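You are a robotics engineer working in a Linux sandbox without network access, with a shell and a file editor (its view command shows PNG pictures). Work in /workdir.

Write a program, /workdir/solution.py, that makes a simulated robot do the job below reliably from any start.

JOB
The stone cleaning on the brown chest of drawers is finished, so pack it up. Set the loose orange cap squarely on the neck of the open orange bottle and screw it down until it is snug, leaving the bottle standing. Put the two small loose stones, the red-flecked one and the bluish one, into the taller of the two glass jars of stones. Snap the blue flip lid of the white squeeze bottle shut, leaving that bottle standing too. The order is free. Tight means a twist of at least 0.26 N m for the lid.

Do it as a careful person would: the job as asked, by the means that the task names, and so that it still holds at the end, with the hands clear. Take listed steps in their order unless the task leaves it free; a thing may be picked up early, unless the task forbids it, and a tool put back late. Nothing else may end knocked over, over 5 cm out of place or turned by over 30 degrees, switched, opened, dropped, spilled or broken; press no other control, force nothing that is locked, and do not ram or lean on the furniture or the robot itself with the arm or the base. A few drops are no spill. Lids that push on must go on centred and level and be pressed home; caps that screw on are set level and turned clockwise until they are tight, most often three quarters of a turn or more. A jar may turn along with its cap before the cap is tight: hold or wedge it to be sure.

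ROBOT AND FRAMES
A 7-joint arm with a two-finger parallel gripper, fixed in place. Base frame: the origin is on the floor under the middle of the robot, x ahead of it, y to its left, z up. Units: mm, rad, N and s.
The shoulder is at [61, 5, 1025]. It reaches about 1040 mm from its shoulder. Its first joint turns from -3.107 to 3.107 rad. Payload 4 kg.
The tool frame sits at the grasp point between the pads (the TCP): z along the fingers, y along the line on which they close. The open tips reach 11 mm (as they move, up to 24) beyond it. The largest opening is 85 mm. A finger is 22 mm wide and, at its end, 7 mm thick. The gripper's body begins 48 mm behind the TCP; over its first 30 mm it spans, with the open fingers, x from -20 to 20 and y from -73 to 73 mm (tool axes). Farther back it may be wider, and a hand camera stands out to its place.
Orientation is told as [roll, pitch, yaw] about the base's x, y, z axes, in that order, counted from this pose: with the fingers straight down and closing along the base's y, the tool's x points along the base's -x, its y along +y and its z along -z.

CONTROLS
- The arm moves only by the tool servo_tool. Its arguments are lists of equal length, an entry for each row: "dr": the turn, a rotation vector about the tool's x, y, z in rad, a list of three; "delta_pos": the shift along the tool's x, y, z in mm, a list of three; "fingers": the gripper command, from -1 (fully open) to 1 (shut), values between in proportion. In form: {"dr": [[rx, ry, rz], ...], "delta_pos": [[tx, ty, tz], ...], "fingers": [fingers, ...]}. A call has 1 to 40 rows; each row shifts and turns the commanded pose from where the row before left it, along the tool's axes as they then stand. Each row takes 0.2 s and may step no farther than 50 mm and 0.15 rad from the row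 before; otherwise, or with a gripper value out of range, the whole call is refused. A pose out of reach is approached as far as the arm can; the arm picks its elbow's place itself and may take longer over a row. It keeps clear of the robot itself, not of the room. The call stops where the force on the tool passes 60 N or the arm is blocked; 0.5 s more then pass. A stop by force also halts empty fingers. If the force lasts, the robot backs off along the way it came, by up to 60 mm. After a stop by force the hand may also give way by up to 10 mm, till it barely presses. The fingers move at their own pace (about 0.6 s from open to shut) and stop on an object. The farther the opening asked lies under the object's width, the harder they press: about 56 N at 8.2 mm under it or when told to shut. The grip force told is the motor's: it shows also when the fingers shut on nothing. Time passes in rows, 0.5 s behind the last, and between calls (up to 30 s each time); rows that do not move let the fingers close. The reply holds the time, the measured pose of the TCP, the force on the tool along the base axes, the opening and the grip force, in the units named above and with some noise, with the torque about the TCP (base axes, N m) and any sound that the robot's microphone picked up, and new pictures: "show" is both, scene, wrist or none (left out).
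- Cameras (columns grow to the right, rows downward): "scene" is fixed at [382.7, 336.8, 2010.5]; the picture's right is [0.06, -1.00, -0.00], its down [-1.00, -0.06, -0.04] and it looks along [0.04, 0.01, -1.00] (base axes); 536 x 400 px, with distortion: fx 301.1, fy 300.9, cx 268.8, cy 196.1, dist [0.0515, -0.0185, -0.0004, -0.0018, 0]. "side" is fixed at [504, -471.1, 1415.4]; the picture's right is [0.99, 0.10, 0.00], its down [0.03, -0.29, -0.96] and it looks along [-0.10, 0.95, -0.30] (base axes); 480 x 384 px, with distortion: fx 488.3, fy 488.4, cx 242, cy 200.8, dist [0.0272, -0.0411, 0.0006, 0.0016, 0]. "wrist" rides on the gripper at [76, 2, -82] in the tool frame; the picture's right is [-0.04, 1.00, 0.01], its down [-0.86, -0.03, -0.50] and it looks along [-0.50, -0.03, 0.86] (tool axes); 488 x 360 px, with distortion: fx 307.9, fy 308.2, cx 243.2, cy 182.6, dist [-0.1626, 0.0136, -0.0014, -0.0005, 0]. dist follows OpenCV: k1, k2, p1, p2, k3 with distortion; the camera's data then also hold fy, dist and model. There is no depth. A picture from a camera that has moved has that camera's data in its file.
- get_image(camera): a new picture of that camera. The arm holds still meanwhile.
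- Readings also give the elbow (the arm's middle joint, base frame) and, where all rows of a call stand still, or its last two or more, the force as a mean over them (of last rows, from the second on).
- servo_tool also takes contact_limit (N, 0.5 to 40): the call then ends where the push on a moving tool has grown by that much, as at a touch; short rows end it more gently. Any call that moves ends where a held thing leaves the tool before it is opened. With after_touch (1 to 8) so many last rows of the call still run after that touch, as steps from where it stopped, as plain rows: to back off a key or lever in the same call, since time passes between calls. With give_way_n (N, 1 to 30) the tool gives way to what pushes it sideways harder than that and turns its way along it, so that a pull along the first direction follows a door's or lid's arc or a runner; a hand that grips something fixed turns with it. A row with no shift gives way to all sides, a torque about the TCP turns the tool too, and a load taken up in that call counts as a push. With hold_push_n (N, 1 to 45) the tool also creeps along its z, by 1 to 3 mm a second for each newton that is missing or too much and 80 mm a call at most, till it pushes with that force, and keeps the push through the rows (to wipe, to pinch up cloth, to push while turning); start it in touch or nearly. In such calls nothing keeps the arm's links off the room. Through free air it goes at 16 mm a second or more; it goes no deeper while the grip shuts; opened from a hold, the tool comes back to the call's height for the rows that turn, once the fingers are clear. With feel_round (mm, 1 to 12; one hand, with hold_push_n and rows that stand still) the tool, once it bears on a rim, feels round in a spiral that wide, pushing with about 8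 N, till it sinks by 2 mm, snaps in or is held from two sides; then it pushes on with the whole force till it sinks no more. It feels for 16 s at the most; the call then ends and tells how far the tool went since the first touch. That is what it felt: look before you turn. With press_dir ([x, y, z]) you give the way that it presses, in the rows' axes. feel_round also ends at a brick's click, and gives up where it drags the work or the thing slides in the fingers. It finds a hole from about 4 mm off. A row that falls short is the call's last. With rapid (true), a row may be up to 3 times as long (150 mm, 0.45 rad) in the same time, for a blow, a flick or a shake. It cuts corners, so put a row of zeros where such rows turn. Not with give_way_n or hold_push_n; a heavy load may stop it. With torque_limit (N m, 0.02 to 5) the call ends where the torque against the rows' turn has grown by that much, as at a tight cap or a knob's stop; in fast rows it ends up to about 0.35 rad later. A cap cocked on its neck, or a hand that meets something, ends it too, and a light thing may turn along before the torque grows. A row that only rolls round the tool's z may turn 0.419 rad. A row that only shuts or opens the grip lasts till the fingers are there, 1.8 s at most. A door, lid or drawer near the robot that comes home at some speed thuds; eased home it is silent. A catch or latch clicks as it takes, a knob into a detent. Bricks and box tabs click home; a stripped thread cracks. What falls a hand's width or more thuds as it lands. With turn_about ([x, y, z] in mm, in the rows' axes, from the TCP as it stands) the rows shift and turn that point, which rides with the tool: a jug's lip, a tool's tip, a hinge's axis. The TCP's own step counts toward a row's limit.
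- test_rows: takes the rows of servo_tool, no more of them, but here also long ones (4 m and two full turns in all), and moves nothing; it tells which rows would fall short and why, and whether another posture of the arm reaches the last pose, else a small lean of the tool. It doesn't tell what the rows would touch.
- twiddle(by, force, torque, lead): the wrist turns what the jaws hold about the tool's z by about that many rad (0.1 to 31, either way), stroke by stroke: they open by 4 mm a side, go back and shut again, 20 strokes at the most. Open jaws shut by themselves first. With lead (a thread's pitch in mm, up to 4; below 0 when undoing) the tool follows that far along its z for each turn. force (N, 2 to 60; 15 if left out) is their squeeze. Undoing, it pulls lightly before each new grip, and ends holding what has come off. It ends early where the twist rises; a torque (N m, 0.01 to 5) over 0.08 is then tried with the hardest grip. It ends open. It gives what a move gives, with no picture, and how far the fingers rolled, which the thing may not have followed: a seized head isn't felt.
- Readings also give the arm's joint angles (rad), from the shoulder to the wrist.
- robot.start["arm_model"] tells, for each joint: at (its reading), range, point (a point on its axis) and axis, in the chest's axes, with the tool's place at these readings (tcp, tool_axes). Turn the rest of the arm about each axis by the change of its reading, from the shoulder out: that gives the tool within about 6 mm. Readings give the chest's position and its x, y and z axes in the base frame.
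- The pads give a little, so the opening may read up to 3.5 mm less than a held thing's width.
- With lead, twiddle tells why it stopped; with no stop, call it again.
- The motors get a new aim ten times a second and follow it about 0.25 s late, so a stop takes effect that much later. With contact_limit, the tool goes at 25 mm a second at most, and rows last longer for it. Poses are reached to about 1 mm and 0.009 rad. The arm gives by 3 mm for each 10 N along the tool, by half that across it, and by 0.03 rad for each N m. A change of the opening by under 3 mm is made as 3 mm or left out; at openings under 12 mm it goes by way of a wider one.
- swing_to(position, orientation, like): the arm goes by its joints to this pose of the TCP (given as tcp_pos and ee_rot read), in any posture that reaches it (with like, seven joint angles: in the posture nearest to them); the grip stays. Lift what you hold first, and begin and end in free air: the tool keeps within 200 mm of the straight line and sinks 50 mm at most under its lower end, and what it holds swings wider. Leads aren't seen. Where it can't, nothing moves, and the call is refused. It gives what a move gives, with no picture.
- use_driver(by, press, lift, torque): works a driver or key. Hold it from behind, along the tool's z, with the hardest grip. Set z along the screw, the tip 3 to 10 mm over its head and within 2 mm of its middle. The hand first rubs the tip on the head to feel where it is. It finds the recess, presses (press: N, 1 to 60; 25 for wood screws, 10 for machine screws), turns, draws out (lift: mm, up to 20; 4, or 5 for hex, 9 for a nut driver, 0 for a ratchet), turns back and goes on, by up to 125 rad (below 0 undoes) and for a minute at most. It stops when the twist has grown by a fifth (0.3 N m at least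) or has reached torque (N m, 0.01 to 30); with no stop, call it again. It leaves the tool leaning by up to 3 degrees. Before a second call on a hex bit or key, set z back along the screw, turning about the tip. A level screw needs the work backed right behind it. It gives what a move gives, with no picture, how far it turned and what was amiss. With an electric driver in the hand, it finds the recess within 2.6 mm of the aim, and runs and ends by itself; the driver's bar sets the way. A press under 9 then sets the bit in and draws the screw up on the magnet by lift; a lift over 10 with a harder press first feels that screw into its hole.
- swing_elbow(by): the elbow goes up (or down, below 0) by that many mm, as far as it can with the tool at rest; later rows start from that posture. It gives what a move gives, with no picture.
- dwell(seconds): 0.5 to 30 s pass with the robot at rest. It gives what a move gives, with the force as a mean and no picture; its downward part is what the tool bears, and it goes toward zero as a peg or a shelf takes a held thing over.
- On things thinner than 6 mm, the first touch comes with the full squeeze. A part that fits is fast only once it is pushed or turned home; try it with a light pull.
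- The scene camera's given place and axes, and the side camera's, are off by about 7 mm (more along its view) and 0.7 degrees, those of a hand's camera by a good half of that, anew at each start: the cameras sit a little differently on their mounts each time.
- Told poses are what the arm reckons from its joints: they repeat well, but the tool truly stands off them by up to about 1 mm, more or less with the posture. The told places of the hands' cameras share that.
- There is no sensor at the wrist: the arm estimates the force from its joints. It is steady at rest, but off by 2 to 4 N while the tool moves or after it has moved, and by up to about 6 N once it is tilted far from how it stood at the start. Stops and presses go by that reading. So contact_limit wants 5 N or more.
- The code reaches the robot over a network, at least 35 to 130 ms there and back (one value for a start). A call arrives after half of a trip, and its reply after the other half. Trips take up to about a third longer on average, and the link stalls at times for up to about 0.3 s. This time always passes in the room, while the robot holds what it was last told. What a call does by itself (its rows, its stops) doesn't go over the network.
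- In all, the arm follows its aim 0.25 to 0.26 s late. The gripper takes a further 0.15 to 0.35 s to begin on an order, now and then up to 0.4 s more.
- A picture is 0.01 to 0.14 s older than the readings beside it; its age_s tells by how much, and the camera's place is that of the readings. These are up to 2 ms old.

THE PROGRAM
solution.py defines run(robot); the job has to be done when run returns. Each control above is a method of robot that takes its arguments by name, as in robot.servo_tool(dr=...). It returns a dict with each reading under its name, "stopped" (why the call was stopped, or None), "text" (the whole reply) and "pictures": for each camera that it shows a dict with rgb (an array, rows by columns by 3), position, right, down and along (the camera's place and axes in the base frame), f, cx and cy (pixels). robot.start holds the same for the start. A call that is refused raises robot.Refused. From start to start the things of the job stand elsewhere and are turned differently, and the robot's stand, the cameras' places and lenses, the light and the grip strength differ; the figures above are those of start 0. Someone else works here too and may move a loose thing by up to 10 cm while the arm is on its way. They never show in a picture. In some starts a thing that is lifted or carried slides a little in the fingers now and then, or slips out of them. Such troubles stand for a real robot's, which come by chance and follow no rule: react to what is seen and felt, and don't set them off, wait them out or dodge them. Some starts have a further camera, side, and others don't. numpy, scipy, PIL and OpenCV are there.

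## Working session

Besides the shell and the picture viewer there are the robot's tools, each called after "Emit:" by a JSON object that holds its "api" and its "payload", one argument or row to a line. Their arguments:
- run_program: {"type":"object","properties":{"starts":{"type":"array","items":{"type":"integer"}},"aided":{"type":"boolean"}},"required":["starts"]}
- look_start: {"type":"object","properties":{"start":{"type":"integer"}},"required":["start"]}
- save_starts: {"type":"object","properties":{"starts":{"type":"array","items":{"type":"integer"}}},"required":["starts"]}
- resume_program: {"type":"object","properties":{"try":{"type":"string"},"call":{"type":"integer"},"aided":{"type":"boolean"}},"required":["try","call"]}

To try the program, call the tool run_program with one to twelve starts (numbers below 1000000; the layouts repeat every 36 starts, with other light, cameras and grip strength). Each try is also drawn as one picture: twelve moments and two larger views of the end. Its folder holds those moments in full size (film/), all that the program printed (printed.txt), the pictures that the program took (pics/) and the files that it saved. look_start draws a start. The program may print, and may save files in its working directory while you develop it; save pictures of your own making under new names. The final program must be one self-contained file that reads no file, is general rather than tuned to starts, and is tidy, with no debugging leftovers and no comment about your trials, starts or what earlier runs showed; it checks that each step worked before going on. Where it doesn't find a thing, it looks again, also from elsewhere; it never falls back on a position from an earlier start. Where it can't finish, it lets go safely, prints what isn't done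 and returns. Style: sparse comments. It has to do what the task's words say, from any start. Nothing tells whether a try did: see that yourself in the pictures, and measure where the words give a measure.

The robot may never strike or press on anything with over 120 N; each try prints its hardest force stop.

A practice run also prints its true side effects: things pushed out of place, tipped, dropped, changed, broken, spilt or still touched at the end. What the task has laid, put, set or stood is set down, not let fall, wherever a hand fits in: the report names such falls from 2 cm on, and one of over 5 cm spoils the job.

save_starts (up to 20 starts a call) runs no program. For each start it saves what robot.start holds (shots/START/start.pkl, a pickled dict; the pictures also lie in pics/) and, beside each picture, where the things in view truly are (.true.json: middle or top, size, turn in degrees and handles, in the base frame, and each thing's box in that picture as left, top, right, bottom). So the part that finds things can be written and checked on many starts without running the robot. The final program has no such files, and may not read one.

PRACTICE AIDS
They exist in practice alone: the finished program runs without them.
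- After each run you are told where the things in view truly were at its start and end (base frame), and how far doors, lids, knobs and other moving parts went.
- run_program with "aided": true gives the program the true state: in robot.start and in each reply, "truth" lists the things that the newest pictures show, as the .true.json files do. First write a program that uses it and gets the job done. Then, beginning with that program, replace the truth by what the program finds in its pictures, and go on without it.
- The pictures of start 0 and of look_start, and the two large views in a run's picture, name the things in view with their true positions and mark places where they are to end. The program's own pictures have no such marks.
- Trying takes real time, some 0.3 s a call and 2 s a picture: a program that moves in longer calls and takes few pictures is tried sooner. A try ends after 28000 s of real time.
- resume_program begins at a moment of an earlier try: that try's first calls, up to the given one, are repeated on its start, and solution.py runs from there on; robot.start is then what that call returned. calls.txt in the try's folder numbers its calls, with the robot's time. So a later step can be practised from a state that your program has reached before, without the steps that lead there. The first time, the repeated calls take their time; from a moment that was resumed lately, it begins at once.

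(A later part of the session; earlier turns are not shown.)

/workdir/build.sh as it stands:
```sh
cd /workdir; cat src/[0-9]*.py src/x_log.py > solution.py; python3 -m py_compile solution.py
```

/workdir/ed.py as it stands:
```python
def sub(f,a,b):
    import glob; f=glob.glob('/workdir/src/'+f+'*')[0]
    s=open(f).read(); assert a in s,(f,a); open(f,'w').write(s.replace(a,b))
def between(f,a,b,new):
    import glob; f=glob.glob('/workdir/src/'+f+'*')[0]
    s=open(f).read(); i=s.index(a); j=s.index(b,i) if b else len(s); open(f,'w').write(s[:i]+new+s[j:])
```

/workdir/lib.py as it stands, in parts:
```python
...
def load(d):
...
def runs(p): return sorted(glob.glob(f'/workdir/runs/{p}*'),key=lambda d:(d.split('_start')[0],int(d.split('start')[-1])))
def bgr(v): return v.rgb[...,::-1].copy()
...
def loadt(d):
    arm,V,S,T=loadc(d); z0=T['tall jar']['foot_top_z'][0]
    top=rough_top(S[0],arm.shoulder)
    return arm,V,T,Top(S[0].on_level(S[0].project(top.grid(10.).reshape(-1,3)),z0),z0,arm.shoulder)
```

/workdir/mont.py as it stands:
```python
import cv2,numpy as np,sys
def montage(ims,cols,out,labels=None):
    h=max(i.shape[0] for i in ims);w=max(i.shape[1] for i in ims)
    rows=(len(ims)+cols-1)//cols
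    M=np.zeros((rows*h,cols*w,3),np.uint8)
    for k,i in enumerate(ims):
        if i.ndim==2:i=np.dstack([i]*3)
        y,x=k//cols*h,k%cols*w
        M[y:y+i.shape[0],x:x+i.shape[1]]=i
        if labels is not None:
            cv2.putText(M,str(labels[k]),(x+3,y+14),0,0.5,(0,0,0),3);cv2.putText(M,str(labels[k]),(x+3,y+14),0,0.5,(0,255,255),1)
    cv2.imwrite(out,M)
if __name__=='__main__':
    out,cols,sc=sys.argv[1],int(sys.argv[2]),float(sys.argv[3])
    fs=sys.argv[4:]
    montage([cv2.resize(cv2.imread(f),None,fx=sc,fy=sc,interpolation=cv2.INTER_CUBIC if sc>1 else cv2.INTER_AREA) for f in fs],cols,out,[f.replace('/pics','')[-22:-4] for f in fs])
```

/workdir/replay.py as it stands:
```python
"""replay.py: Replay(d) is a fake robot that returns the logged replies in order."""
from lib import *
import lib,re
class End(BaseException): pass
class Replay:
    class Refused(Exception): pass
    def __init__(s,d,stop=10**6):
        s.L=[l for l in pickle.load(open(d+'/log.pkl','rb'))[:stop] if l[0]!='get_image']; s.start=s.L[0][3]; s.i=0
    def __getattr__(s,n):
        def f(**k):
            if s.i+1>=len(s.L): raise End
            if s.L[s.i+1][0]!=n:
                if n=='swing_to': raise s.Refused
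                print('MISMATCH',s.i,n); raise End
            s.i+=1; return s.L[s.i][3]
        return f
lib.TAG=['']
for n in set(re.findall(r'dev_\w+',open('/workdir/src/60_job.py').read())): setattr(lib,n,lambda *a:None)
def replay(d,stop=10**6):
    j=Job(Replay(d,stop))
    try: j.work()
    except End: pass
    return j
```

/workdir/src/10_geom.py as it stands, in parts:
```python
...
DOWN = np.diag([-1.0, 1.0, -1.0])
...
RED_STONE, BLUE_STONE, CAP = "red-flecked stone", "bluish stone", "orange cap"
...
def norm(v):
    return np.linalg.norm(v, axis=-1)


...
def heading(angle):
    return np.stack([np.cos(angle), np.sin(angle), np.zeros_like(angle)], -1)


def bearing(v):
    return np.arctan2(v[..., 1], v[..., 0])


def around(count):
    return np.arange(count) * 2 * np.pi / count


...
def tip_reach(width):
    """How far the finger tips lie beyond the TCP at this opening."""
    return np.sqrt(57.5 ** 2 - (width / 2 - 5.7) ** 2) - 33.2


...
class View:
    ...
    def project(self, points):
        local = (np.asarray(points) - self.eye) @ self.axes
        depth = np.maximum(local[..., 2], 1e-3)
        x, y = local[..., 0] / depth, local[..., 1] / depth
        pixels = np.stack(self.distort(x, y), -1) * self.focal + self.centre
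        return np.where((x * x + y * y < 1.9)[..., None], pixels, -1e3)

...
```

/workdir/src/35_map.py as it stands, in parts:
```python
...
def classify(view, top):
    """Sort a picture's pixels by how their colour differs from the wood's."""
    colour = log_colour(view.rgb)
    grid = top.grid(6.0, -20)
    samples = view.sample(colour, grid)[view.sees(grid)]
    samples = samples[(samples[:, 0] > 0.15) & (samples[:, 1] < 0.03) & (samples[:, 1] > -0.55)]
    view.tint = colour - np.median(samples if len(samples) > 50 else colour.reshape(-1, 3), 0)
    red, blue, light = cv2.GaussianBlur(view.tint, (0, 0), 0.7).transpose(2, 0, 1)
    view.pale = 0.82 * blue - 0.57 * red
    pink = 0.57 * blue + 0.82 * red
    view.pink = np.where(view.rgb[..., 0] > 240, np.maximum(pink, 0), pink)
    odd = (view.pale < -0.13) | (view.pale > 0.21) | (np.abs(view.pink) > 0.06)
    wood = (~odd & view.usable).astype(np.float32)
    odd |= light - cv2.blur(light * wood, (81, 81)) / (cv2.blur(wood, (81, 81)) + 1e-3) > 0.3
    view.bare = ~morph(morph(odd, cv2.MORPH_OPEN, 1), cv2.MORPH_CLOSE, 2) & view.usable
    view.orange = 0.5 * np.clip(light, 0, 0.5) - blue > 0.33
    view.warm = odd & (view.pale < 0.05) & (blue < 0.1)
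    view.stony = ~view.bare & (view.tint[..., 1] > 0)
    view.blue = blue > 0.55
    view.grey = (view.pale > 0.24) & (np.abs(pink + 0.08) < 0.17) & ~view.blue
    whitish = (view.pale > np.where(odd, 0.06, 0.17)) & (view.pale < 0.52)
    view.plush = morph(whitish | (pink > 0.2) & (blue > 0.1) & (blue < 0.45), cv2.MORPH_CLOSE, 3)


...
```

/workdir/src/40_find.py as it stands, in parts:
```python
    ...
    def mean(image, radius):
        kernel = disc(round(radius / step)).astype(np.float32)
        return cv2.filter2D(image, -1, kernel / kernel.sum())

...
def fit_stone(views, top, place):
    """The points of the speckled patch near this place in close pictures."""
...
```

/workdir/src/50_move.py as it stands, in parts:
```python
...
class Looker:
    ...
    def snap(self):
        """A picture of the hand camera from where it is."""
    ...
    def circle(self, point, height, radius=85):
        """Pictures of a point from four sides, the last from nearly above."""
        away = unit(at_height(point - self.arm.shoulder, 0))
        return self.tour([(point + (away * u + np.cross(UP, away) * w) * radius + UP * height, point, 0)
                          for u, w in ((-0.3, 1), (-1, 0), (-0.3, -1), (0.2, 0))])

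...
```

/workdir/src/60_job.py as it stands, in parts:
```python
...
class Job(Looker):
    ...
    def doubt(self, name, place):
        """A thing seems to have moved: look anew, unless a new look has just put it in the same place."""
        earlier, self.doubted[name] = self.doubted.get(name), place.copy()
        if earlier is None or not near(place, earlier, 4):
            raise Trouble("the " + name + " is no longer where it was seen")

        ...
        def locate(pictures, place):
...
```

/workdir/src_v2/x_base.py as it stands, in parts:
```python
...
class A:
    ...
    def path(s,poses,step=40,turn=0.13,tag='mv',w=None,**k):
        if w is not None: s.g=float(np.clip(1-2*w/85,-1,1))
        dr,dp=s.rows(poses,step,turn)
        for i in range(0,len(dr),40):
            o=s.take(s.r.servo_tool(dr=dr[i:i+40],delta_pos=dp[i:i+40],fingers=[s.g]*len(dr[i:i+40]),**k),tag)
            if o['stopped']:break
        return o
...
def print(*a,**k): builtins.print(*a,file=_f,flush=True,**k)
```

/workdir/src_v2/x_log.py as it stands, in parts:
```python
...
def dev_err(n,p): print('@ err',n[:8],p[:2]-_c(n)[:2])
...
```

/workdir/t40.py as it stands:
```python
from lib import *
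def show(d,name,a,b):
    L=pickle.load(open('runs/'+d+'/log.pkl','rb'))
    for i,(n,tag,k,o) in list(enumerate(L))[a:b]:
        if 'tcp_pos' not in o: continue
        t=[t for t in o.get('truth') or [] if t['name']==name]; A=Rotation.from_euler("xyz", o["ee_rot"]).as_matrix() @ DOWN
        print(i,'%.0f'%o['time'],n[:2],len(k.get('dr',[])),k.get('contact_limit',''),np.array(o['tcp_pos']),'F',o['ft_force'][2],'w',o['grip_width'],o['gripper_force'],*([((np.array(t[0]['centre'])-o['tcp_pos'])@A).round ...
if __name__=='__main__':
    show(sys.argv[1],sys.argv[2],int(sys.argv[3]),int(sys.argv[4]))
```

View /workdir/v1.png

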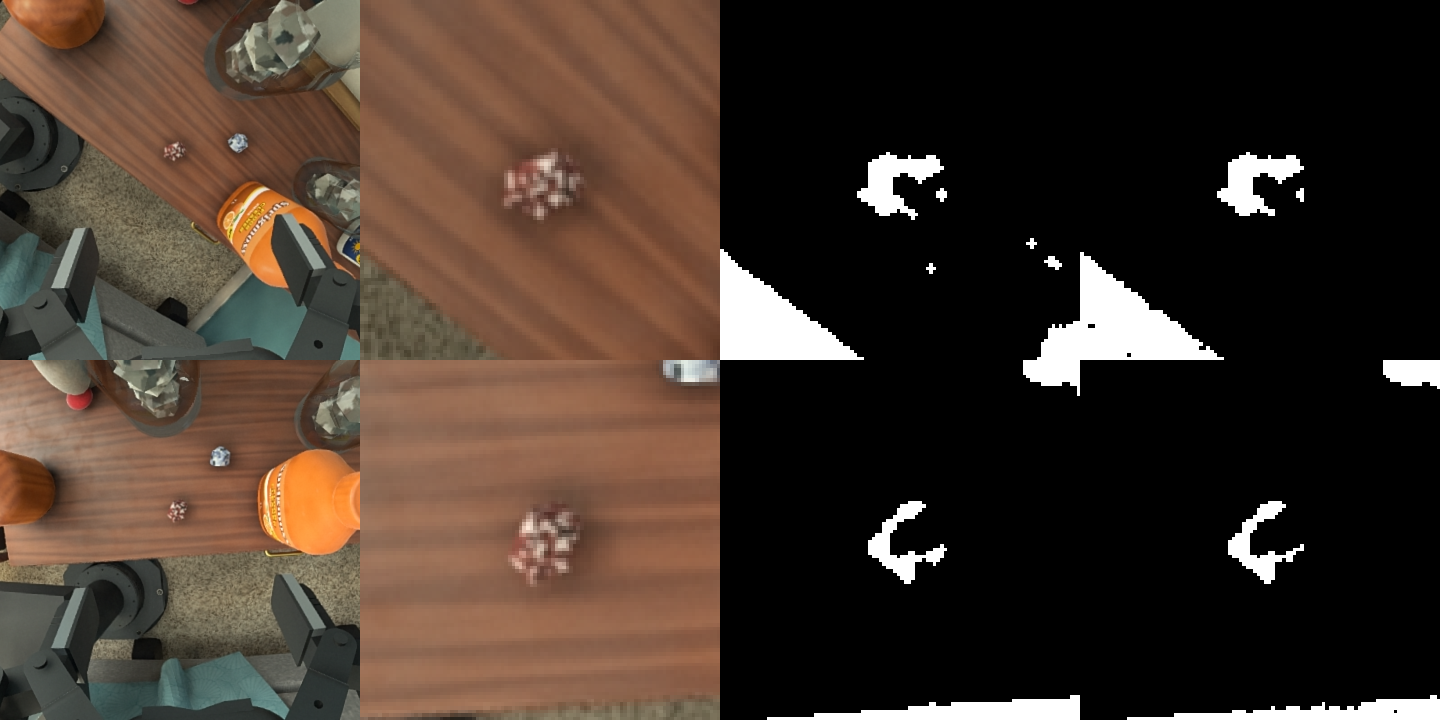

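```bash
cd /workdir && cat > t57.py <<'E'
from lib import *
import lib
f='cache/stones.pkl'
if not os.path.exists(f):
    D=[]
    for d in sum([runs(a) for a in ('017','018','019','020','021','022','023')],[]):
        try: arm,V,T,top=loadt(d)
        except Exception as e: continue
        for n,tn in ((RED_STONE,'jasper stone'),(BLUE_STONE,'sodalite stone')):
            R=[v for v in V if v.tag==n][:3]
            if len(R)<2 or tn not in R[1].T or R[1].T[tn]['centre'][2]>top.z+30: continue
            t=R[1].T[tn]
            for v in R: v.T=None
            D.append((d[14:],n,top,R[:2],t))
            if len(R)>2 and 30<R[2].width<62: D.append((d[14:],n,top,R[2:],t))
    pickle.dump(D,open(f,'wb'))
D=pickle.load(open(f,'rb')); S=[]
lib.print=lambda *a:S.append(a[1])
res={}
for d,n,top,vs,t in D:
    for v in vs: classify(v,top)
    c=np.array(t['centre']); S.clear()
    try:
        p=fit_stone(vs,top,c); e=norm((p.mean(0)-c)[:2]); sp=np.ptp(p@heading(around(72)).T,axis=0); nar=(np.degrees(around(72)[sp.argmin()])-t['yaw'])%180
    except Trouble: e=9; nar=-1
    res.setdefault((n,len(vs)),[]).append((S[0] if S else 0,round(float(e),1),d,int(nar)))
for k,r in res.items():
    print(k,len(r),'score',[(x[0],x[2]) for x in sorted(r)[:3]],'err mean %.2f'%np.mean([x[1] for x in r]),[(x[1],x[2]) for x in sorted(r,key=lambda x:-x[1])[:3]]); print('  narrow',np.histogram([x[3] for x in r],np.arange(0,181,15))[0])
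E
python3 t57.py; python3 - <<'E'
from ed import *
sub('35','''    odd |= light - cv2.blur(light * wood, (81, 81)) / (cv2.blur(wood, (81, 81)) + 1e-3) > 0.3
''','''    lighter, bluer = (c - cv2.blur(c * wood, (81, 81)) / (cv2.blur(wood, (81, 81)) + 1e-3) for c in (light, blue))
    odd |= lighter > 0.3
''')
sub('35','view.stony = ~view.bare & (view.tint[..., 1] > 0)','view.stony = (~view.bare | (bluer > 0.08)) & (view.tint[..., 1] > 0)')
E
python3 t57.py
```

```text
('red-flecked stone', 2) 41 score [(0, '021_start4'), (0.0, '021_start6'), (0.43, '017_start16')] err mean 2.38 [(10.9, '019_start3619'), (9.0, '017_start16'), (9.0, '019_start11')]
  narrow [ 0  0  0  0  1 20 11  2  1  1  0  0]
('red-flecked stone', 1) 36 score [(0.66, '021_start3'), (0.73, '021_start1'), (0.89, '021_start13')] err mean 1.61 [(4.6, '021_start3'), (3.1, '018_start17'), (3.1, '023_start18')]
  narrow [ 0  1  1  1  1  0  5 22  3  1  1  0]
('bluish stone', 2) 41 score [(0.0, '023_start12'), (0.2, '021_start4'), (0.99, '019_start3610')] err mean 1.83 [(9.0, '021_start4'), (9.0, '023_start12'), (2.6, '023_start40')]
  narrow [ 0  0  0  1  3  1  2  1 31  0  0  0]
('bluish stone', 1) 38 score [(0.63, '018_start17'), (0.85, '021_start15'), (0.93, '017_start1')] err mean 1.84 [(11.7, '018_start17'), (3.6, '021_start1'), (3.0, '023_start2')]
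  narrow [ 0  1  2  1  3  1  1  5 19  3  1  1]
('red-flecked stone', 2) 41 score [(0.0, '021_start6'), (0.11, '021_start4'), (0.92, '019_start11')] err mean 1.31 [(9.0, '021_start4'), (9.0, '021_start6'), (2.0, '019_start11')]
  narrow [ 0  0  0  0  0  0 28 10  1  0  0  0]
('red-flecked stone', 1) 36 score [(0.66, '021_start3'), (0.73, '021_start1'), (0.9, '019_start3610')] err mean 1.56 [(3.5, '021_start3'), (3.2, '017_start8'), (3.2, '018_start8')]
  narrow [ 0  1  2  1  1  0  5 22  1  1  2  0]
('bluish stone', 2) 41 score [(0.0, '023_start12'), (0.2, '021_start4'), (0.94, '020_start3600')] err mean 1.86 [(9.0, '021_start4'), (9.0, '023_start12'), (2.8, '023_start40')]
  narrow [ 0  0  0  0  4  2  1  2 30  0  0  0]
('bluish stone', 1) 38 score [(0.63, '018_start17'), (0.79, '021_start15'), (0.89, '017_start2')] err mean 1.92 [(11.7, '018_start17'), (3.9, '021_start1'), (3.7, '017_start1')]
  narrow [ 0  1  2  3  4  1  3  4 15  3  2  0]
```

```bash
cd /workdir && sh build.sh && python3 -c "import solution" && cat > t58.py <<'E'
from lib import *
import lib
D=pickle.load(open('cache/stones.pkl','rb')); ims=[]
for d,n,top,vs,t in D:
    if len(vs)==1 and (d,n[0]) in(('018_start17','b'),('021_start3','r'),('021_start1','r'),('021_start15','b')):
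        v=vs[0]; classify(v,top); im=bgr(v); im[~v.usable]//=2
        cv2.drawContours(im,cv2.findContours(v.stony.astype(np.uint8),1,1)[0],-1,(0,255,0),1); cv2.circle(im,tuple(v.project(np.array(t['centre'])).astype(int)),3,(0,0,255),-1); ims.append(im[:,64:424])
montage(ims,4,'v1.png')
E
python3 t58.py
```

```text
(no output)
```

View /workdir/v1.png

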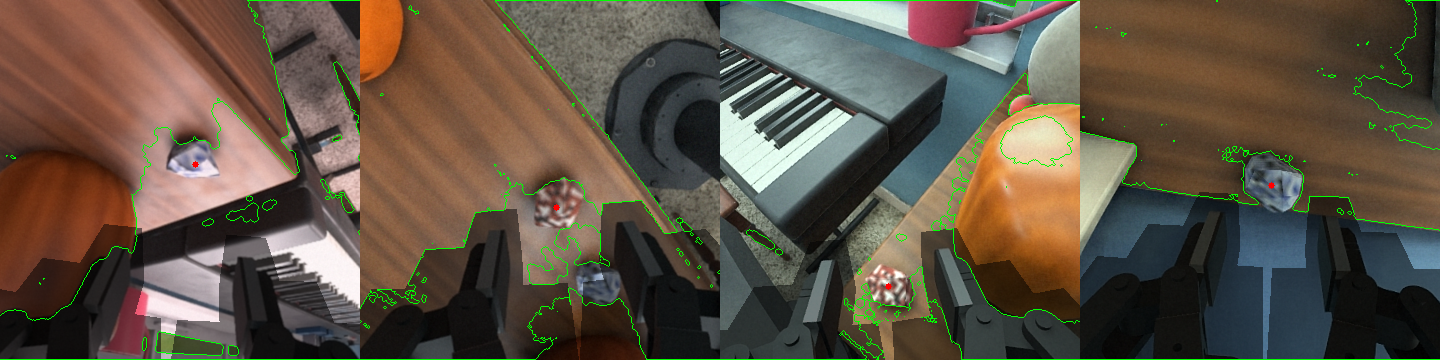

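```bash
cd /workdir && python3 - <<'E'
from ed import *
between('60','        offset = locate([self.snap()], place) - place\n','        arm.aim = arm.pose\n        way[:4]','''        try:
            offset = locate([self.snap()], place) - place
        except Trouble:
            offset = None
        print("# offset", offset)
        if offset is None or norm(offset) > 5:
            self.doubt(name, place)
            offset = 0.0
        dev_err(name, place + offset)
''')
E
sh build.sh && python3 -c "import solution"
```

```text
(no output)
```

Emit:
{"api": "run_program", "payload": {
  "starts": [76,7207,50408,108010,360011,720016,900017]
}}

```text
start 76: the program ran to its end; ended at 460 s after 242 calls; force stops 0; side effects: none; picture: runs/024_start76/film.png
truly, at the start (base frame, mm): cleaner bottle middle [387.0, 639.0, 995.0], turned 158.0 degrees; jasper stone middle [421.0, 458.0, 873.0], turned 108.0 degrees; tall jar middle [534.0, 467.0, 988.0], turned -167.0 degrees; sodalite stone middle [507.0, 573.0, 873.0], turned -5.0 degrees; cream cleanser flip lid middle [454.0, 56.0, 1096.0], turned to 145.3 degrees (shut 0.0, open 150.0); cream cleanser middle [457.0, 99.0, 974.0], turned 176.0 degrees; field stone middle [514.0, 287.0, 971.0], turned 82.0 degrees; baseball glove middle [505.0, -98.0, 947.0], turned 176.0 degrees; field stone middle [512.0, 287.0, 941.0], turned -145.0 degrees; short jar middle [511.0, 288.0, 953.0], turned -166.0 degrees; model car middle [628.0, 87.0, 874.0], turned 176.0 degrees; field stone middle [509.0, 289.0, 911.0], turned 34.0 degrees; field stone middle [511.0, 290.0, 881.0], turned -140.0 degrees; lid middle [397.0, 293.0, 875.0], turned 173.0 degrees; mounted sketch middle [703.0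, 328.0, 1032.0], turned -93.0 degrees; field stone middle [535.0, 469.0, 1031.0], turned -45.0 degrees
truly, at the end (base frame, mm): cleaner bottle middle [388.0, 640.0, 995.0], turned 152.0 degrees; jasper stone middle [576.0, 481.0, 877.0], turned -56.0 degrees; tall jar middle [534.0, 467.0, 988.0], turned -167.0 degrees; sodalite stone middle [509.0, 425.0, 941.0], turned -49.0 degrees; cream cleanser flip lid middle [457.0, 99.0, 1091.0], turned to -0.0 degrees (shut 0.0, open 150.0); cream cleanser middle [457.0, 99.0, 974.0], turned 176.0 degrees; field stone middle [514.0, 287.0, 971.0], turned 82.0 degrees; field stone middle [512.0, 287.0, 941.0], turned -145.0 degrees; short jar middle [511.0, 288.0, 953.0], turned -166.0 degrees; baseball glove middle [505.0, -98.0, 947.0], turned 176.0 degrees; field stone middle [509.0, 289.0, 911.0], turned 34.0 degrees; field stone middle [511.0, 290.0, 881.0], turned -140.0 degrees; model car middle [628.0, 87.0, 874.0], turned 176.0 degrees; mounted sketch middle [703.0, 328.0, 1032.0], turned -93.0 degrees; field stone middle [538.0, 476.0, 1031.0], turned -44.0 degrees; field stone middle [538.0, 474.0, 1001.0], turned -8.0 degrees
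truly, parts that move: cream cleanser flip lid turns from 0 (shut) to 150 (open) degrees: 145.3 at the start, -0 to 145.3 on the way, -0 at the end; corner chest top drawer slides from 0 (shut) to 322 (open) mm: 0 at the start, 0 to 0 on the way, 0 at the end

start 7207: the program ran to its end; ended at 462 s after 225 calls; force stops 0; side effects: none; picture: runs/024_start7207/film.png
truly, at the start (base frame, mm): cleaner bottle middle [271.0, 367.0, 862.0], turned 128.0 degrees; jasper stone middle [320.0, 486.0, 756.0], turned 149.0 degrees; tall jar middle [438.0, 413.0, 856.0], turned -169.0 degrees; sodalite stone middle [271.0, 541.0, 756.0], turned 114.0 degrees; cream cleanser flip lid middle [415.0, 40.0, 950.0], turned to 134.6 degrees (shut 0.0, open 150.0); cream cleanser middle [411.0, 74.0, 842.0], turned -174.0 degrees; field stone middle [420.0, 202.0, 841.0], turned 52.0 degrees; field stone middle [419.0, 203.0, 815.0], turned -175.0 degrees; short jar middle [419.0, 205.0, 825.0], turned 163.0 degrees; baseball glove middle [483.0, -87.0, 820.0], turned -174.0 degrees; field stone middle [418.0, 206.0, 789.0], turned 3.0 degrees; lid middle [322.0, 123.0, 757.0], turned -173.0 degrees; field stone middle [420.0, 206.0, 763.0], turned -171.0 degrees; model car middle [559.0, 92.0, 761.0], turned -174.0 degrees; mounted sketch middle [571.0, 310.0, 888.0], turned -82.0 degrees
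truly, at the end (base frame, mm): cleaner bottle middle [267.0, 366.0, 862.0], turned 132.0 degrees; jasper stone middle [404.0, 431.0, 760.0], turned -128.0 degrees; tall jar middle [438.0, 413.0, 856.0], turned -169.0 degrees; sodalite stone middle [462.0, 381.0, 760.0], turned 61.0 degrees; cream cleanser flip lid middle [411.0, 74.0, 942.0], turned to -0.0 degrees (shut 0.0, open 150.0); cream cleanser middle [411.0, 74.0, 842.0], turned -174.0 degrees; field stone middle [420.0, 202.0, 841.0], turned 52.0 degrees; field stone middle [419.0, 203.0, 815.0], turned -175.0 degrees; short jar middle [419.0, 205.0, 825.0], turned 163.0 degrees; field stone middle [418.0, 206.0, 789.0], turned 3.0 degrees; baseball glove middle [483.0, -87.0, 820.0], turned -174.0 degrees; field stone middle [420.0, 206.0, 763.0], turned -171.0 degrees; lid middle [267.0, 366.0, 969.0], turned 52.0 degrees; model car middle [559.0, 92.0, 761.0], turned -174.0 degrees; mounted sketch middle [571.0, 310.0, 888.0], turned -82.0 degrees; field stone middle [438.0, 414.0, 893.0], turned -47.0 degrees
truly, parts that move: cream cleanser flip lid turns from 0 (shut) to 150 (open) degrees: 134.6 at the start, -0 to 134.6 on the way, -0 at the end; piano key c eight slides from 0 (shut) to 9 (open) mm: -0 at the start, -0 to -0 on the way, -0 at the end; piano key a sharp seven slides from 0 (shut) to 9 (open) mm: -0 at the start, -0 to -0 on the way, -0 at the end; piano key b seven slides from 0 (shut) to 9 (open) mm: -0 at the start, -0 to -0 on the way, -0 at the end; piano key g sharp seven slides from 0 (shut) to 9 (open) mm: -0 at the start, -0 to -0 on the way, -0 at the end; corner chest top drawer slides from 0 (shut) to 279 (open) mm: 0 at the start, 0 to 0 on the way, 0 at the end

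start 50408: the program ran to its end; ended at 418 s after 234 calls; force stops 0; side effects: none; picture: runs/024_start50408/film.png
truly, at the start (base frame, mm): cleaner bottle middle [550.0, 304.0, 875.0], turned 158.0 degrees; jasper stone middle [352.0, 359.0, 766.0], turned -14.0 degrees; tall jar middle [482.0, 440.0, 868.0], turned -92.0 degrees; sodalite stone middle [467.0, 262.0, 766.0], turned 84.0 degrees; cream cleanser flip lid middle [874.0, 363.0, 976.0], turned to 104.6 degrees (shut 0.0, open 150.0); wooden urn middle [247.0, 378.0, 844.0], turned -112.0 degrees; field stone middle [480.0, 441.0, 907.0], turned 30.0 degrees; sock rabbit middle [282.0, 526.0, 878.0], turned 21.0 degrees; field stone middle [485.0, 437.0, 880.0], turned 66.0 degrees; field stone middle [482.0, 442.0, 853.0], turned -21.0 degrees
truly, at the end (base frame, mm): cleaner bottle middle [550.0, 304.0, 875.0], turned 155.0 degrees; jasper stone middle [516.0, 453.0, 771.0], turned -67.0 degrees; tall jar middle [482.0, 439.0, 868.0], turned -92.0 degrees; sodalite stone middle [485.0, 399.0, 772.0], turned -7.0 degrees; cream cleanser flip lid middle [846.0, 365.0, 961.0], turned to -0.0 degrees (shut 0.0, open 150.0); cream cleanser middle [846.0, 365.0, 856.0], turned -94.0 degrees; lid middle [550.0, 304.0, 985.0], turned 153.0 degrees; field stone middle [670.0, 453.0, 854.0], turned 153.0 degrees; field stone middle [669.0, 451.0, 827.0], turned -74.0 degrees; short jar middle [668.0, 451.0, 837.0], turned -95.0 degrees; field stone middle [667.0, 450.0, 800.0], turned 105.0 degrees; mounted sketch middle [632.0, 561.0, 893.0], turned -7.0 degrees; field stone middle [666.0, 452.0, 773.0], turned -69.0 degrees; baseball glove middle [1021.0, 409.0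, 828.0], turned -94.0 degrees; model car middle [856.0, 517.0, 768.0], turned -94.0 degrees; field stone middle [479.0, 440.0, 907.0], turned 30.0 degrees
truly, parts that move: cream cleanser flip lid turns from 0 (shut) to 150 (open) degrees: 104.6 at the start, -0 to 104.6 on the way, -0 at the end; piano key c eight slides from 0 (shut) to 10 (open) mm: -0 at the start, -0 to -0 on the way, -0 at the end; corner chest top drawer slides from 0 (shut) to 287 (open) mm: 0 at the start, 0 to 0 on the way, 0 at the end

start 108010: the program ran to its end; ended at 412 s after 212 calls; force stops 0; side effects: none; picture: runs/024_start108010/film.png
truly, at the start (base frame, mm): cleaner bottle middle [538.0, 326.0, 866.0], turned -20.0 degrees; jasper stone middle [409.0, 260.0, 760.0], turned -60.0 degrees; tall jar middle [467.0, 433.0, 860.0], turned -103.0 degrees; sodalite stone middle [412.0, 311.0, 759.0], turned -153.0 degrees; cream cleanser flip lid middle [817.0, 364.0, 965.0], turned to 110.0 degrees (shut 0.0, open 150.0); field stone middle [466.0, 434.0, 898.0], turned 19.0 degrees
truly, at the end (base frame, mm): cleaner bottle middle [539.0, 329.0, 866.0], turned -29.0 degrees; jasper stone middle [499.0, 414.0, 769.0], turned 157.0 degrees; tall jar middle [467.0, 433.0, 860.0], turned -103.0 degrees; sodalite stone middle [471.0, 445.0, 924.0], turned 34.0 degrees; cream cleanser flip lid middle [788.0, 366.0, 951.0], turned to -0.0 degrees (shut 0.0, open 150.0); cream cleanser middle [788.0, 366.0, 848.0], turned -93.0 degrees; field stone middle [698.0, 402.0, 846.0], turned 174.0 degrees; lid middle [539.0, 329.0, 975.0], turned 87.0 degrees; field stone middle [698.0, 400.0, 819.0], turned -53.0 degrees; short jar middle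 [697.0, 400.0, 830.0], turned -75.0 degrees; field stone middle [697.0, 398.0, 793.0], turned 125.0 degrees; field stone middle [696.0, 400.0, 766.0], turned -48.0 degrees; baseball glove middle [961.0, 410.0, 826.0], turned -93.0 degrees; model car middle [799.0, 516.0, 763.0], turned -93.0 degrees; field stone middle [465.0, 435.0, 898.0], turned 19.0 degrees; field stone middle [468.0, 431.0, 872.0], turned 55.0 degrees
truly, parts that move: cream cleanser flip lid turns from 0 (shut) to 150 (open) degrees: 110 at the start, -0 to 110 on the way, -0 at the end; corner chest top drawer slides from 0 (shut) to 283 (open) mm: 0 at the start, 0 to 0 on the way, 0 at the end

start 360011: the program ran to its end; ended at 510 s after 270 calls; force stops 0; side effects: none; picture: runs/024_start360011/film.png
truly, at the start (base frame, mm): cleaner bottle middle [406.0, -624.0, 892.0], turned 8.0 degrees; jasper stone middle [238.0, -575.0, 782.0], turned -122.0 degrees; tall jar middle [382.0, -501.0, 886.0], turned 174.0 degrees; sodalite stone middle [351.0, -371.0, 782.0], turned 111.0 degrees; cream cleanser flip lid middle [247.0, -856.0, 974.0], turned to 123.7 degrees (shut 0.0, open 150.0); field stone middle [383.0, -499.0, 925.0], turned -64.0 degrees; field stone middle [379.0, -503.0, 898.0], turned -28.0 degrees; wooden urn middle [329.0, -242.0, 868.0], turned 175.0 degrees; field stone middle [384.0, -501.0, 871.0], turned -115.0 degrees; field stone middle [376.0, -501.0, 844.0], turned -177.0 degrees; sock rabbit middle [489.0, -320.0, 901.0], turned -115.0 degrees
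truly, at the end (base frame, mm): cleaner bottle middle [407.0, -625.0, 892.0], turned 5.0 degrees; jasper stone middle [420.0, -484.0, 787.0], turned 75.0 degrees; tall jar middle [382.0, -501.0, 886.0], turned 174.0 degrees; sodalite stone middle [371.0, -500.0, 949.0], turned -59.0 degrees; cream cleanser flip lid middle [256.0, -826.0, 964.0], turned to -0.0 degrees (shut 0.0, open 150.0); cream cleanser middle [256.0, -826.0, 866.0], turned 163.0 degrees; lid middle [407.0, -625.0, 1004.0], turned -32.0 degrees; field stone middle [356.0, -730.0, 871.0], turned 14.0 degrees; field stone middle [355.0, -728.0, 844.0], turned 147.0 degrees; short jar middle [357.0, -727.0, 854.0], turned 125.0 degrees; field stone middle [356.0, -725.0, 817.0], turned -35.0 degrees; field stone middle [358.0, -727.0, 789.0], turned 151.0 degrees; field stone middle [382.0, -499.0, 925.0], turned -64.0 degrees; field stone middle [378.0, -503.0, 898.0], turned -29.0 degrees; baseball glove middle [358.0, -1033.0, 845.0], turned 175.0 degrees; field stone middle [381.0, -501.0, 871.0], turned -117.0 degrees
truly, parts that move: cream cleanser flip lid turns from 0 (shut) to 150 (open) degrees: 123.7 at the start, -0 to 123.7 on the way, -0 at the end; piano key a sharp seven slides from 0 (shut) to 10 (open) mm: -0 at the start, -0 to -0 on the way, -0 at the end; piano key c eight slides from 0 (shut) to 10 (open) mm: -0 at the start, -0 to -0 on the way, -0 at the end; piano key g sharp seven slides from 0 (shut) to 10 (open) mm: -0 at the start, -0 to -0 on the way, -0 at the end; piano key b seven slides from 0 (shut) to 10 (open) mm: -0 at the start, -0 to -0 on the way, -0 at the end; piano key f sharp seven slides from 0 (shut) to 10 (open) mm: -0 at the start, -0 to -0 on the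 way, -0 at the end; piano key a seven slides from 0 (shut) to 10 (open) mm: -0 at the start, -0 to -0 on the way, -0 at the end; corner chest top drawer slides from 0 (shut) to 291 (open) mm: 0 at the start, 0 to 0 on the way, 0 at the end
red-flecked stone: the red-flecked stone is no longer where it was seen

start 720016: the program ran to its end; ended at 385 s after 197 calls; force stops 0; side effects: none; picture: runs/024_start720016/film.png
truly, at the start (base frame, mm): cleaner bottle middle [599.0, -73.0, 955.0], turned 54.0 degrees; jasper stone middle [431.0, 11.0, 838.0], turned -86.0 degrees; tall jar middle [584.0, 134.0, 948.0], turned -115.0 degrees; sodalite stone middle [543.0, -27.0, 837.0], turned 76.0 degrees; cream cleanser flip lid middle [863.0, -207.0, 1066.0], turned to 122.9 degrees (shut 0.0, open 150.0); field stone middle [583.0, 136.0, 990.0], turned 7.0 degrees; field stone middle [586.0, 130.0, 961.0], turned 42.0 degrees; wooden urn middle [366.0, 192.0, 926.0], turned -163.0 degrees; field stone middle [585.0, 137.0, 932.0], turned -45.0 degrees; sock rabbit middle [516.0, 286.0, 962.0], turned -63.0 degrees; field stone middle [582.0, 129.0, 903.0], turned -107.0 degrees; field stone middle [584.0, 133.0, 874.0], turned -119.0 degrees
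truly, at the end (base frame, mm): cleaner bottle middle [598.0, -79.0, 955.0], turned 53.0 degrees; jasper stone middle [625.0, 138.0, 842.0], turned -103.0 degrees; tall jar middle [584.0, 134.0, 948.0], turned -115.0 degrees; sodalite stone middle [540.0, 138.0, 842.0], turned -86.0 degrees; cream cleanser flip lid middle [836.0, -181.0, 1054.0], turned to -0.0 degrees (shut 0.0, open 150.0); lid middle [598.0, -79.0, 1074.0], turned -162.0 degrees; cream cleanser middle [836.0, -182.0, 938.0], turned -133.0 degrees; field stone middle [808.0, -47.0, 932.0], turned 101.0 degrees; field stone middle [806.0, -47.0, 903.0], turned -126.0 degrees; short jar middle [805.0, -46.0, 915.0], turned -147.0 degrees; field stone middle [803.0, -46.0, 874.0], turned 53.0 degrees; field stone middle [805.0, -45.0, 845.0], turned -121.0 degrees; baseball glove middle [1012.0, -266.0, 906.0], turned -133.0 degrees; model car middle [950.0, -61.0, 839.0], turned -133.0 degrees; mounted sketch middle [790.0, 146.0, 970.0], turned -49.0 degrees; field stone middle [586.0, 136.0, 990.0], turned 4.0 degrees
truly, parts that move: cream cleanser flip lid turns from 0 (shut) to 150 (open) degrees: 122.9 at the start, -0 to 122.9 on the way, -0 at the end; corner chest top drawer slides from 0 (shut) to 310 (open) mm: 0 at the start, 0 to 0 on the way, 0 at the end

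start 900017: the program ran to its end; ended at 715 s after 340 calls; force stops 0; side effects: rough sodalite on the floor; picture: runs/024_start900017/film.png
truly, at the start (base frame, mm): cleaner bottle middle [272.0, -502.0, 892.0], turned 107.0 degrees; jasper stone middle [260.0, -413.0, 783.0], turned -144.0 degrees; tall jar middle [418.0, -416.0, 886.0], turned 171.0 degrees; sodalite stone middle [261.0, -143.0, 783.0], turned -60.0 degrees; cream cleanser flip lid middle [351.0, -792.0, 994.0], turned to 110.0 degrees (shut 0.0, open 150.0); field stone middle [420.0, -414.0, 925.0], turned -68.0 degrees; field stone middle [415.0, -418.0, 898.0], turned -32.0 degrees; field stone middle [421.0, -416.0, 871.0], turned -119.0 degrees; field stone middle [413.0, -415.0, 844.0], turned 179.0 degrees; wooden urn middle [365.0, -171.0, 869.0], turned 175.0 degrees
truly, at the end (base frame, mm): cleaner bottle middle [272.0, -499.0, 892.0], turned 103.0 degrees; jasper stone middle [417.0, -415.0, 949.0], turned 111.0 degrees; tall jar middle [418.0, -416.0, 886.0], turned 171.0 degrees; sodalite stone middle [456.0, -74.0, 9.0], turned 110.0 degrees; cream cleanser flip lid middle [353.0, -761.0, 980.0], turned to -0.0 degrees (shut 0.0, open 150.0); cream cleanser middle [353.0, -762.0, 874.0], turned 177.0 degrees; lid middle [272.0, -499.0, 1003.0], turned -141.0 degrees; field stone middle [418.0, -572.0, 871.0], turned 19.0 degrees; field stone middle [417.0, -570.0, 844.0], turned 152.0 degrees; short jar middle [419.0, -569.0, 855.0], turned 131.0 degrees; mounted sketch middle [560.0, -555.0, 919.0], turned -88.0 degrees; baseball glove middle [399.0, -938.0, 847.0], turned 177.0 degrees; model car middle [507.0, -772.0, 788.0], turned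 177.0 degrees; field stone middle [418.0, -567.0, 817.0], turned -29.0 degrees; field stone middle [420.0, -568.0, 790.0], turned 157.0 degrees; field stone middle [420.0, -414.0, 925.0], turned -68.0 degrees
truly, parts that move: cream cleanser flip lid turns from 0 (shut) to 150 (open) degrees: 110 at the start, -0 to 110 on the way, -0 at the end; corner chest top drawer slides from 0 (shut) to 289 (open) mm: 0 at the start, 0 to 0 on the way, 0 at the end; piano key c eight slides from 0 (shut) to 10 (open) mm: -0 at the start, -0 to -0 on the way, -0 at the end; piano key b seven slides from 0 (shut) to 10 (open) mm: -0 at the start, -0 to -0 on the way, -0 at the end; piano key a sharp seven slides from 0 (shut) to 10 (open) mm: -0 at the start, -0 to -0 on the way, -0 at the end; piano key a seven slides from 0 (shut) to 10 (open) mm: -0 at the start, -0 to -0 on the way, -0 at the end; piano key g sharp seven slides from 0 (shut) to 10 (open) mm: -0 at the start, -0 to -0 on the way, -0 at the end; piano key g seven slides from 0 (shut) to 10 (open) mm: -0 at the start, -0 to -0 on the way, -0 at the end
bluish stone: the bluish stone is no longer where it was seen
bluish stone: the hand did not get back up
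bluish stone: it was not found
bluish stone: it was not found
bluish stone: it was not found
bluish stone: it was not found
bluish stone: NOT done
```

```bash
cd /workdir
for s in 900017 360011; do echo == $s; grep -v '^# \[\|^# urn' runs/024_start$s/out.txt | cut -c1-160 | sed -n '10,44p'; done; grep -h "lags\|# tw" runs/024_*/out.txt
cat > t59.py <<'E'
from lib import *
import t40
d,name=sys.argv[1],sys.argv[2]
L=pickle.load(open('runs/'+d+'/log.pkl','rb'))
i0=[i for i,l in enumerate(L) if l[1].startswith(name) and 'left' in str(l[3].get('stopped'))][0]
t40.show(d,'',i0-5,i0+2); print(L[i0][3]['text'][-400:])
P=[l[3]['pictures']['wrist']['rgb'][...,::-1] for l in L[:i0] if 'wrist' in l[3]['pictures']][-3:]
montage(P,3,'v1.png')
E
python3 t59.py 024_start900017 blu
```

```text
== 900017
# seat [-0.14  1.09] 17.0 16.847286836255535
# lags 19 0 0 -1 2 2 2 1 -2 -2 -3 0 0 1 0 1 1 18 -22 -2 5.399999999999999
# tw 45:-11 43:44 -5:-3 sunk 3.2 G 44.6
# stone 1.0
# plan 48 [ 1.13 -0.4   0.    0.    4.  ] 17.0 [-0.87  0.62  0.    2.03  0.88  0.47  1.21]
# give 0
# stone 0.93
# offset [1.28 4.01 0.  ]
# width 24.1
# drop (np.float64(0.0), np.float32(52.762325))
# jar 0.3431541
# rim -0.9759542093628397 24.1
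# stone 1.0
# plan 48 [ 3.93 -0.56  0.    0.    4.  ] 15.5 [-1.27  0.57  0.    2.42 -0.9   0.64 -0.22]
# give 0
# stone 0.54
# offset [  3.43 -13.64   0.  ]
bluish stone: the bluish stone is no longer where it was seen
# stone 1.0
# plan 48 [ 3.93 -0.48  0.    0.    4.  ] 13.3 [-1.19  0.52  0.    2.44 -0.9   0.57 -0.31]
# give 0
# stone 0.47
# offset None
# width 29.6
bluish stone: the hand did not get back up
bluish stone: it was not found
# lid [ 353.56 -760.07  975.51   19.65   -1.63    1.86] 0.9618481224419667
# flap 0.75 24.197649829148126 14
# lid close [ 0.11 -0.82] 0.9598082532438834
# press [ 0.1  0.7 -4.1] [ -0.28   0.14 -12.  ] [0.6 1.3 8.8] click
bluish stone: it was not found
bluish stone: it was not found
bluish stone: it was not found
orange cap: done
red-flecked stone: done
== 360011
# seat [0. 0.] 19.83488410523273 15.0
# lags 19 2 6 1 0 3 5 1 0 3 7 5 5 2 9 8 10 23 -18 5 5.399999999999999
# tw 29:-15 27:15 -2:9 -6:-5 sunk 7.5 G 37.3
# stone 1.0
# plan 48 [4.36 0.   0.   0.   4.  ] 30.2 [-1.27  0.93  0.    1.21 -0.    1.01 -0.65]
# give 0
# stone 0.79
# offset [ 5.25 -4.58  0.  ]
red-flecked stone: the red-flecked stone is no longer where it was seen
# stone 1.0
# plan 48 [4.36 0.   0.   0.   4.  ] 30.2 [-1.27  0.93  0.    1.21 -0.    1.01 -0.65]
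# give 0
# stone 0.79
# offset [ 5.42 -5.21  0.  ]
# width 24.0
# drop (np.float64(0.0), np.float32(39.509132))
# jar 0.30717185
# rim -1.999288960527224 24.0
# stone 1.0
# plan 48 [2.62 0.   0.   0.   4.  ] 22.0 [-0.91  0.69  0.    1.75 -0.    0.7  -2.76]
# give 0
# stone 0.99
# offset [ 0.13 -0.22  0.  ]
# width 26.9
# drop (np.float64(0.0), np.float32(39.509132))
# jar 0.26684004
# rim -2.0992889605272467 25.7
# lid [ 255.81 -825.81  959.26   17.77   -1.87    2.13] 0.9472941387387991
# flap 0.8999999999999999 20.03708801814481 14
# lid close [ 0.24 -0.21] 0.9736067563176525
# press [ 0.1 -0.3 -3.6] [ -0.48   0.13 -12.  ] [1.5 0.7 7.9] click
orange cap: done
red-flecked stone: done
bluish stone: done
flip lid: done
# lags 19 -1 0 0 0 -2 1 -1 1 0 0 -3 1 0 1 0 5 22 -19 9 5.399999999999999
# tw 41:6 38:32 -3:8 -9:-3 sunk 0.9 G 58.1
# lags 19 2 6 1 0 3 5 1 0 3 7 5 5 2 9 8 10 23 -18 5 5.399999999999999
# tw 29:-15 27:15 -2:9 -6:-5 sunk 7.5 G 37.3
# lags 19 -2 -2 -2 2 2 1 1 2 1 0 0 2 2 3 3 3 19 -22 0 5.399999999999999
# tw 46:-10 46:30 2:-5 sunk 4.2 G 59.2
# lags 19 2 2 2 0 -1 1 1 3 2 2 1 1 0 -1 0 7 23 -21 1 5.399999999999998
# tw 49:-3 49:18 0:-4 sunk 3.0 G 86.3
# lags 18 -2 -1 0 1 2 2 1 2 1 1 2 2 2 0 9 19 -19 -2 5.099999999999999
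# tw 51:0 49:16 -6:-5 sunk 2.5 G 50.9
# lags 19 0 -2 0 1 0 1 2 0 -1 2 0 0 2 -1 0 8 24 -25 3 5.399999999999999
# tw 32:20 31:35 2:13 1:14 sunk 0.9 G 44.2
# lags 19 0 0 -1 2 2 2 1 -2 -2 -3 0 0 1 0 1 1 18 -22 -2 5.399999999999999
# tw 45:-11 43:44 -5:-3 sunk 3.2 G 44.6
206 445 se 23 9 [ 260.4 -146.   840.3] F -0.9 w 48.4 0.1 
207 446 se 1  [ 260.3 -146.1  840.6] F -0.9 w 48.4 0.1 
208 448 se 6 7 [ 259.2 -146.6  805.9] F 0.5 w 48.4 0.0 
209 449 se 1  [ 259.  -146.9  805.9] F 0.0 w 35.2 0.0 
210 450 se 2  [ 259.  -146.9  806. ] F 0.2 w 29.6 44.7 
211 455 se 25  [ 245.7 -141.8 1069.2] F -2.2 w 0.0 33.2 in row 22: the held thing left t
212 456 se 1  [ 245.7 -141.8 1069.2] F -1.7 w 0.0 33.5 
-0.29]
grip_width: 0.0
gripper_force: 33.2
joint angles: [-1.211, 0.058, 0.098, 1.941, -0.473, 1.614, -0.871]
elbow: [63.9, -25.1, 1444.9]
joints allow a turn about the tool's z of: [2.094, -3.84]
chest position: [0.0, -0.1, 1024.8]
chest axes: [[1.0, 0.0, 0.0], [0.0, 1.0, 0.0], [0.0, 0.0, 1.0]]
heard: thud
stopped in row 22: the held thing left the tool; the commanded pose is now the measured one
```

View /workdir/v1.png

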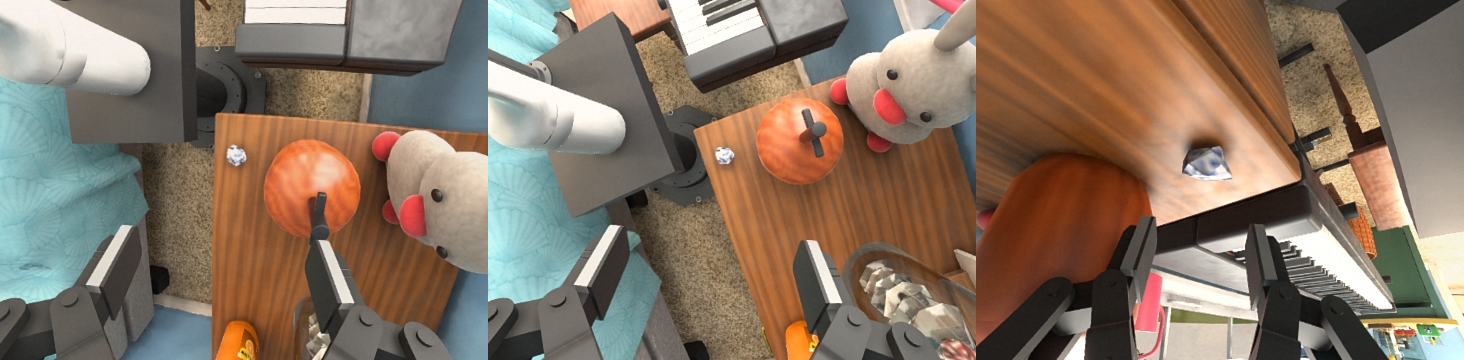

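```bash
cd /workdir && cat > t60.py <<'E'
from lib import *
import json
def lay(l):
    T={}
    for f in glob.glob(f'shots/{l}/pics/*.true.json'):
        j=json.load(open(f)); j=j if isinstance(j,list) else j.get('things',j)
        for t in j: T[t['name']]=t
    return T
R=[]
for d in sum([runs(a) for a in sys.argv[1:]],[]):
    if not os.path.exists(d+'/log.pkl'): continue
    L=[l for l in pickle.load(open(d+'/log.pkl','rb')) if 'tcp_pos' in l[3]]; s=int(d.split('start')[1]); T0=lay(s%36)
    for n,tn in ((RED_STONE,'jasper stone'),(BLUE_STONE,'sodalite stone')):
        I=[i for i,l in enumerate(L) if l[1]==n and l[3]['gripper_force']>5 and l[3]['grip_width']>8]
        if not I: continue
        i=I[0]; T=dict(T0)
        for l in L[:i-1]:
            for t in l[3].get('truth') or []: T[t['name']]=t
        if tn not in T: continue
        t=T[tn]; k=t['foot_top_z'][0]/765; o=L[i][3]; A=Rotation.from_euler("xyz", o["ee_rot"]).as_matrix() @ DOWN
        rel=(np.degrees(bearing(A[:,1]))+90-t['yaw'])%180; W=[]; j=i
        while j in I: W.append(L[j][3]['grip_width']); j+=1
        lost='left' in str(L[j][3]['stopped'])
        R.append((n[0],round(rel),'p%.1f w%.0f d%.1f z%.0f%s'%(np.arcsin(A[2,0]),W[0]/k,W[0]-W[min(len(W)-1,4)],tip_reach(W[0])-((np.array(t['centre'])-o['tcp_pos'])@A)[2],' LOST' if lost else '')))
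for c in 'rb': print(c,' | '.join('%d %s'%r[1:] for r in sorted(R) if r[0]==c))
E
python3 t60.py 017 018 019 020 021 022 023 024
```

```text
r 1 p0.0 w24 d0.0 z8 | 11 p0.0 w24 d0.8 z6 | 12 p0.0 w24 d0.0 z6 | 27 p-0.3 w24 d0.0 z6 | 29 p-0.4 w24 d0.0 z0 | 30 p0.0 w24 d0.0 z2 | 30 p0.0 w24 d0.0 z4 | 31 p-0.0 w23 d-0.4 z5 | 31 p-0.0 w24 d0.0 z5 | 31 p0.0 w26 d0.5 z6 | 33 p0.0 w24 d0.0 z7 | 34 p-0.5 w23 d0.8 z3 | 47 p0.0 w30 d0.0 z5 | 47 p0.0 w30 d0.0 z6 | 52 p-0.4 w30 d0.8 z5 | 52 p-0.4 w30 d8.6 z4 | 57 p-0.4 w32 d1.6 z4 | 57 p-0.5 w32 d0.4 z4 | 72 p-0.3 w32 d1.2 z4 LOST | 72 p0.2 w32 d0.0 z4 | 77 p-0.2 w32 d0.0 z5 | 77 p-0.2 w32 d0.3 z4 | 78 p-0.0 w32 d0.0 z6 | 78 p-0.0 w32 d0.0 z6 | 78 p0.0 w32 d0.0 z5 | 78 p0.0 w32 d0.0 z6 | 78 p0.0 w32 d0.0 z7 | 86 p0.0 w32 d0.0 z6 | 87 p0.0 w33 d0.0 z5 | 93 p-0.0 w33 d0.0 z6 | 93 p-0.0 w33 d0.0 z7 | 93 p0.0 w33 d0.0 z5 | 114 p0.0 w33 d0.0 z7 | 131 p1.0 w29 d0.0 z7 | 150 p-0.0 w26 d0.4 z2 | 150 p0.0 w27 d0.7 z5 | 150 p0.0 w28 d0.0 z6 | 154 p-0.3 w28 d1.2 z3 | 159 p-0.3 w28 d0.4 z3 | 164 p-0.4 w28 d0.4 z4 | 164 p-0.4 w28 d0.4 z5 | 166 p-0.3 w28 d0.0 z4 | 169 p-0.4 w27 d1.6 z5 | 171 p-0.3 w27 d0.0 z4 | 173 p-0.2 w27 d0.8 z3 | 174 p-0.2 w25 d0.5 z3 | 177 p-0.0 w24 d0.0 z6
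b 1 p-0.3 w28 d0.0 z3 | 1 p-0.3 w28 d0.0 z4 | 1 p-0.3 w29 d1.2 z4 | 2 p0.0 w28 d0.0 z5 | 26 p-0.1 w27 d0.0 z5 | 31 p0.1 w26 d0.0 z5 | 31 p0.1 w26 d0.0 z5 | 39 p-0.0 w27 d0.0 z6 | 39 p-0.0 w27 d0.3 z6 | 39 p-0.0 w27 d0.9 z6 | 39 p0.0 w27 d0.3 z6 | 40 p0.6 w23 d0.0 z-1 | 41 p0.6 w22 d0.0 z-2 | 49 p-0.4 w28 d0.0 z4 | 59 p-0.4 w30 d0.0 z3 | 62 p-0.2 w30 d2.6 z2 | 64 p-0.0 w30 d0.0 z6 | 64 p-0.0 w30 d0.0 z7 | 68 p0.2 w30 d0.0 z5 | 69 p0.2 w31 d0.4 z3 | 70 p0.1 w30 d0.0 z2 | 70 p0.1 w30 d0.0 z5 | 70 p0.1 w30 d2.4 z5 | 78 p0.0 w29 d0.0 z6 | 81 p0.0 w29 d0.0 z5 | 83 p-0.0 w29 d0.0 z6 | 105 p-0.5 w29 d0.0 z1 LOST | 105 p-0.6 w29 d2.4 z1 | 108 p-0.1 w30 d0.0 z5 | 110 p-0.3 w30 d0.0 z4 | 118 p0.2 w30 d0.0 z3 | 120 p0.6 w28 d0.0 z-1 LOST | 129 p0.0 w27 d0.0 z6 | 138 p0.0 w27 d0.0 z7 | 147 p0.1 w28 d1.1 z5 | 153 p-0.0 w28 d0.0 z6 | 156 p-0.1 w28 d1.2 z5 | 160 p-0.3 w27 d0.0 z5 | 161 p-0.2 w28 d0.0 z3 | 161 p-0.3 w28 d0.0 z3 | 163 p-0.0 w27 d0.0 z6 | 163 p0.0 w27 d0.0 z5 | 168 p-0.0 w27 d0.0 z6 | 169 p-0.2 w27 d0.0 z4 | 171 p-0.2 w27 d0.0 z3 | 177 p-0.0 w28 d0.0 z5
```

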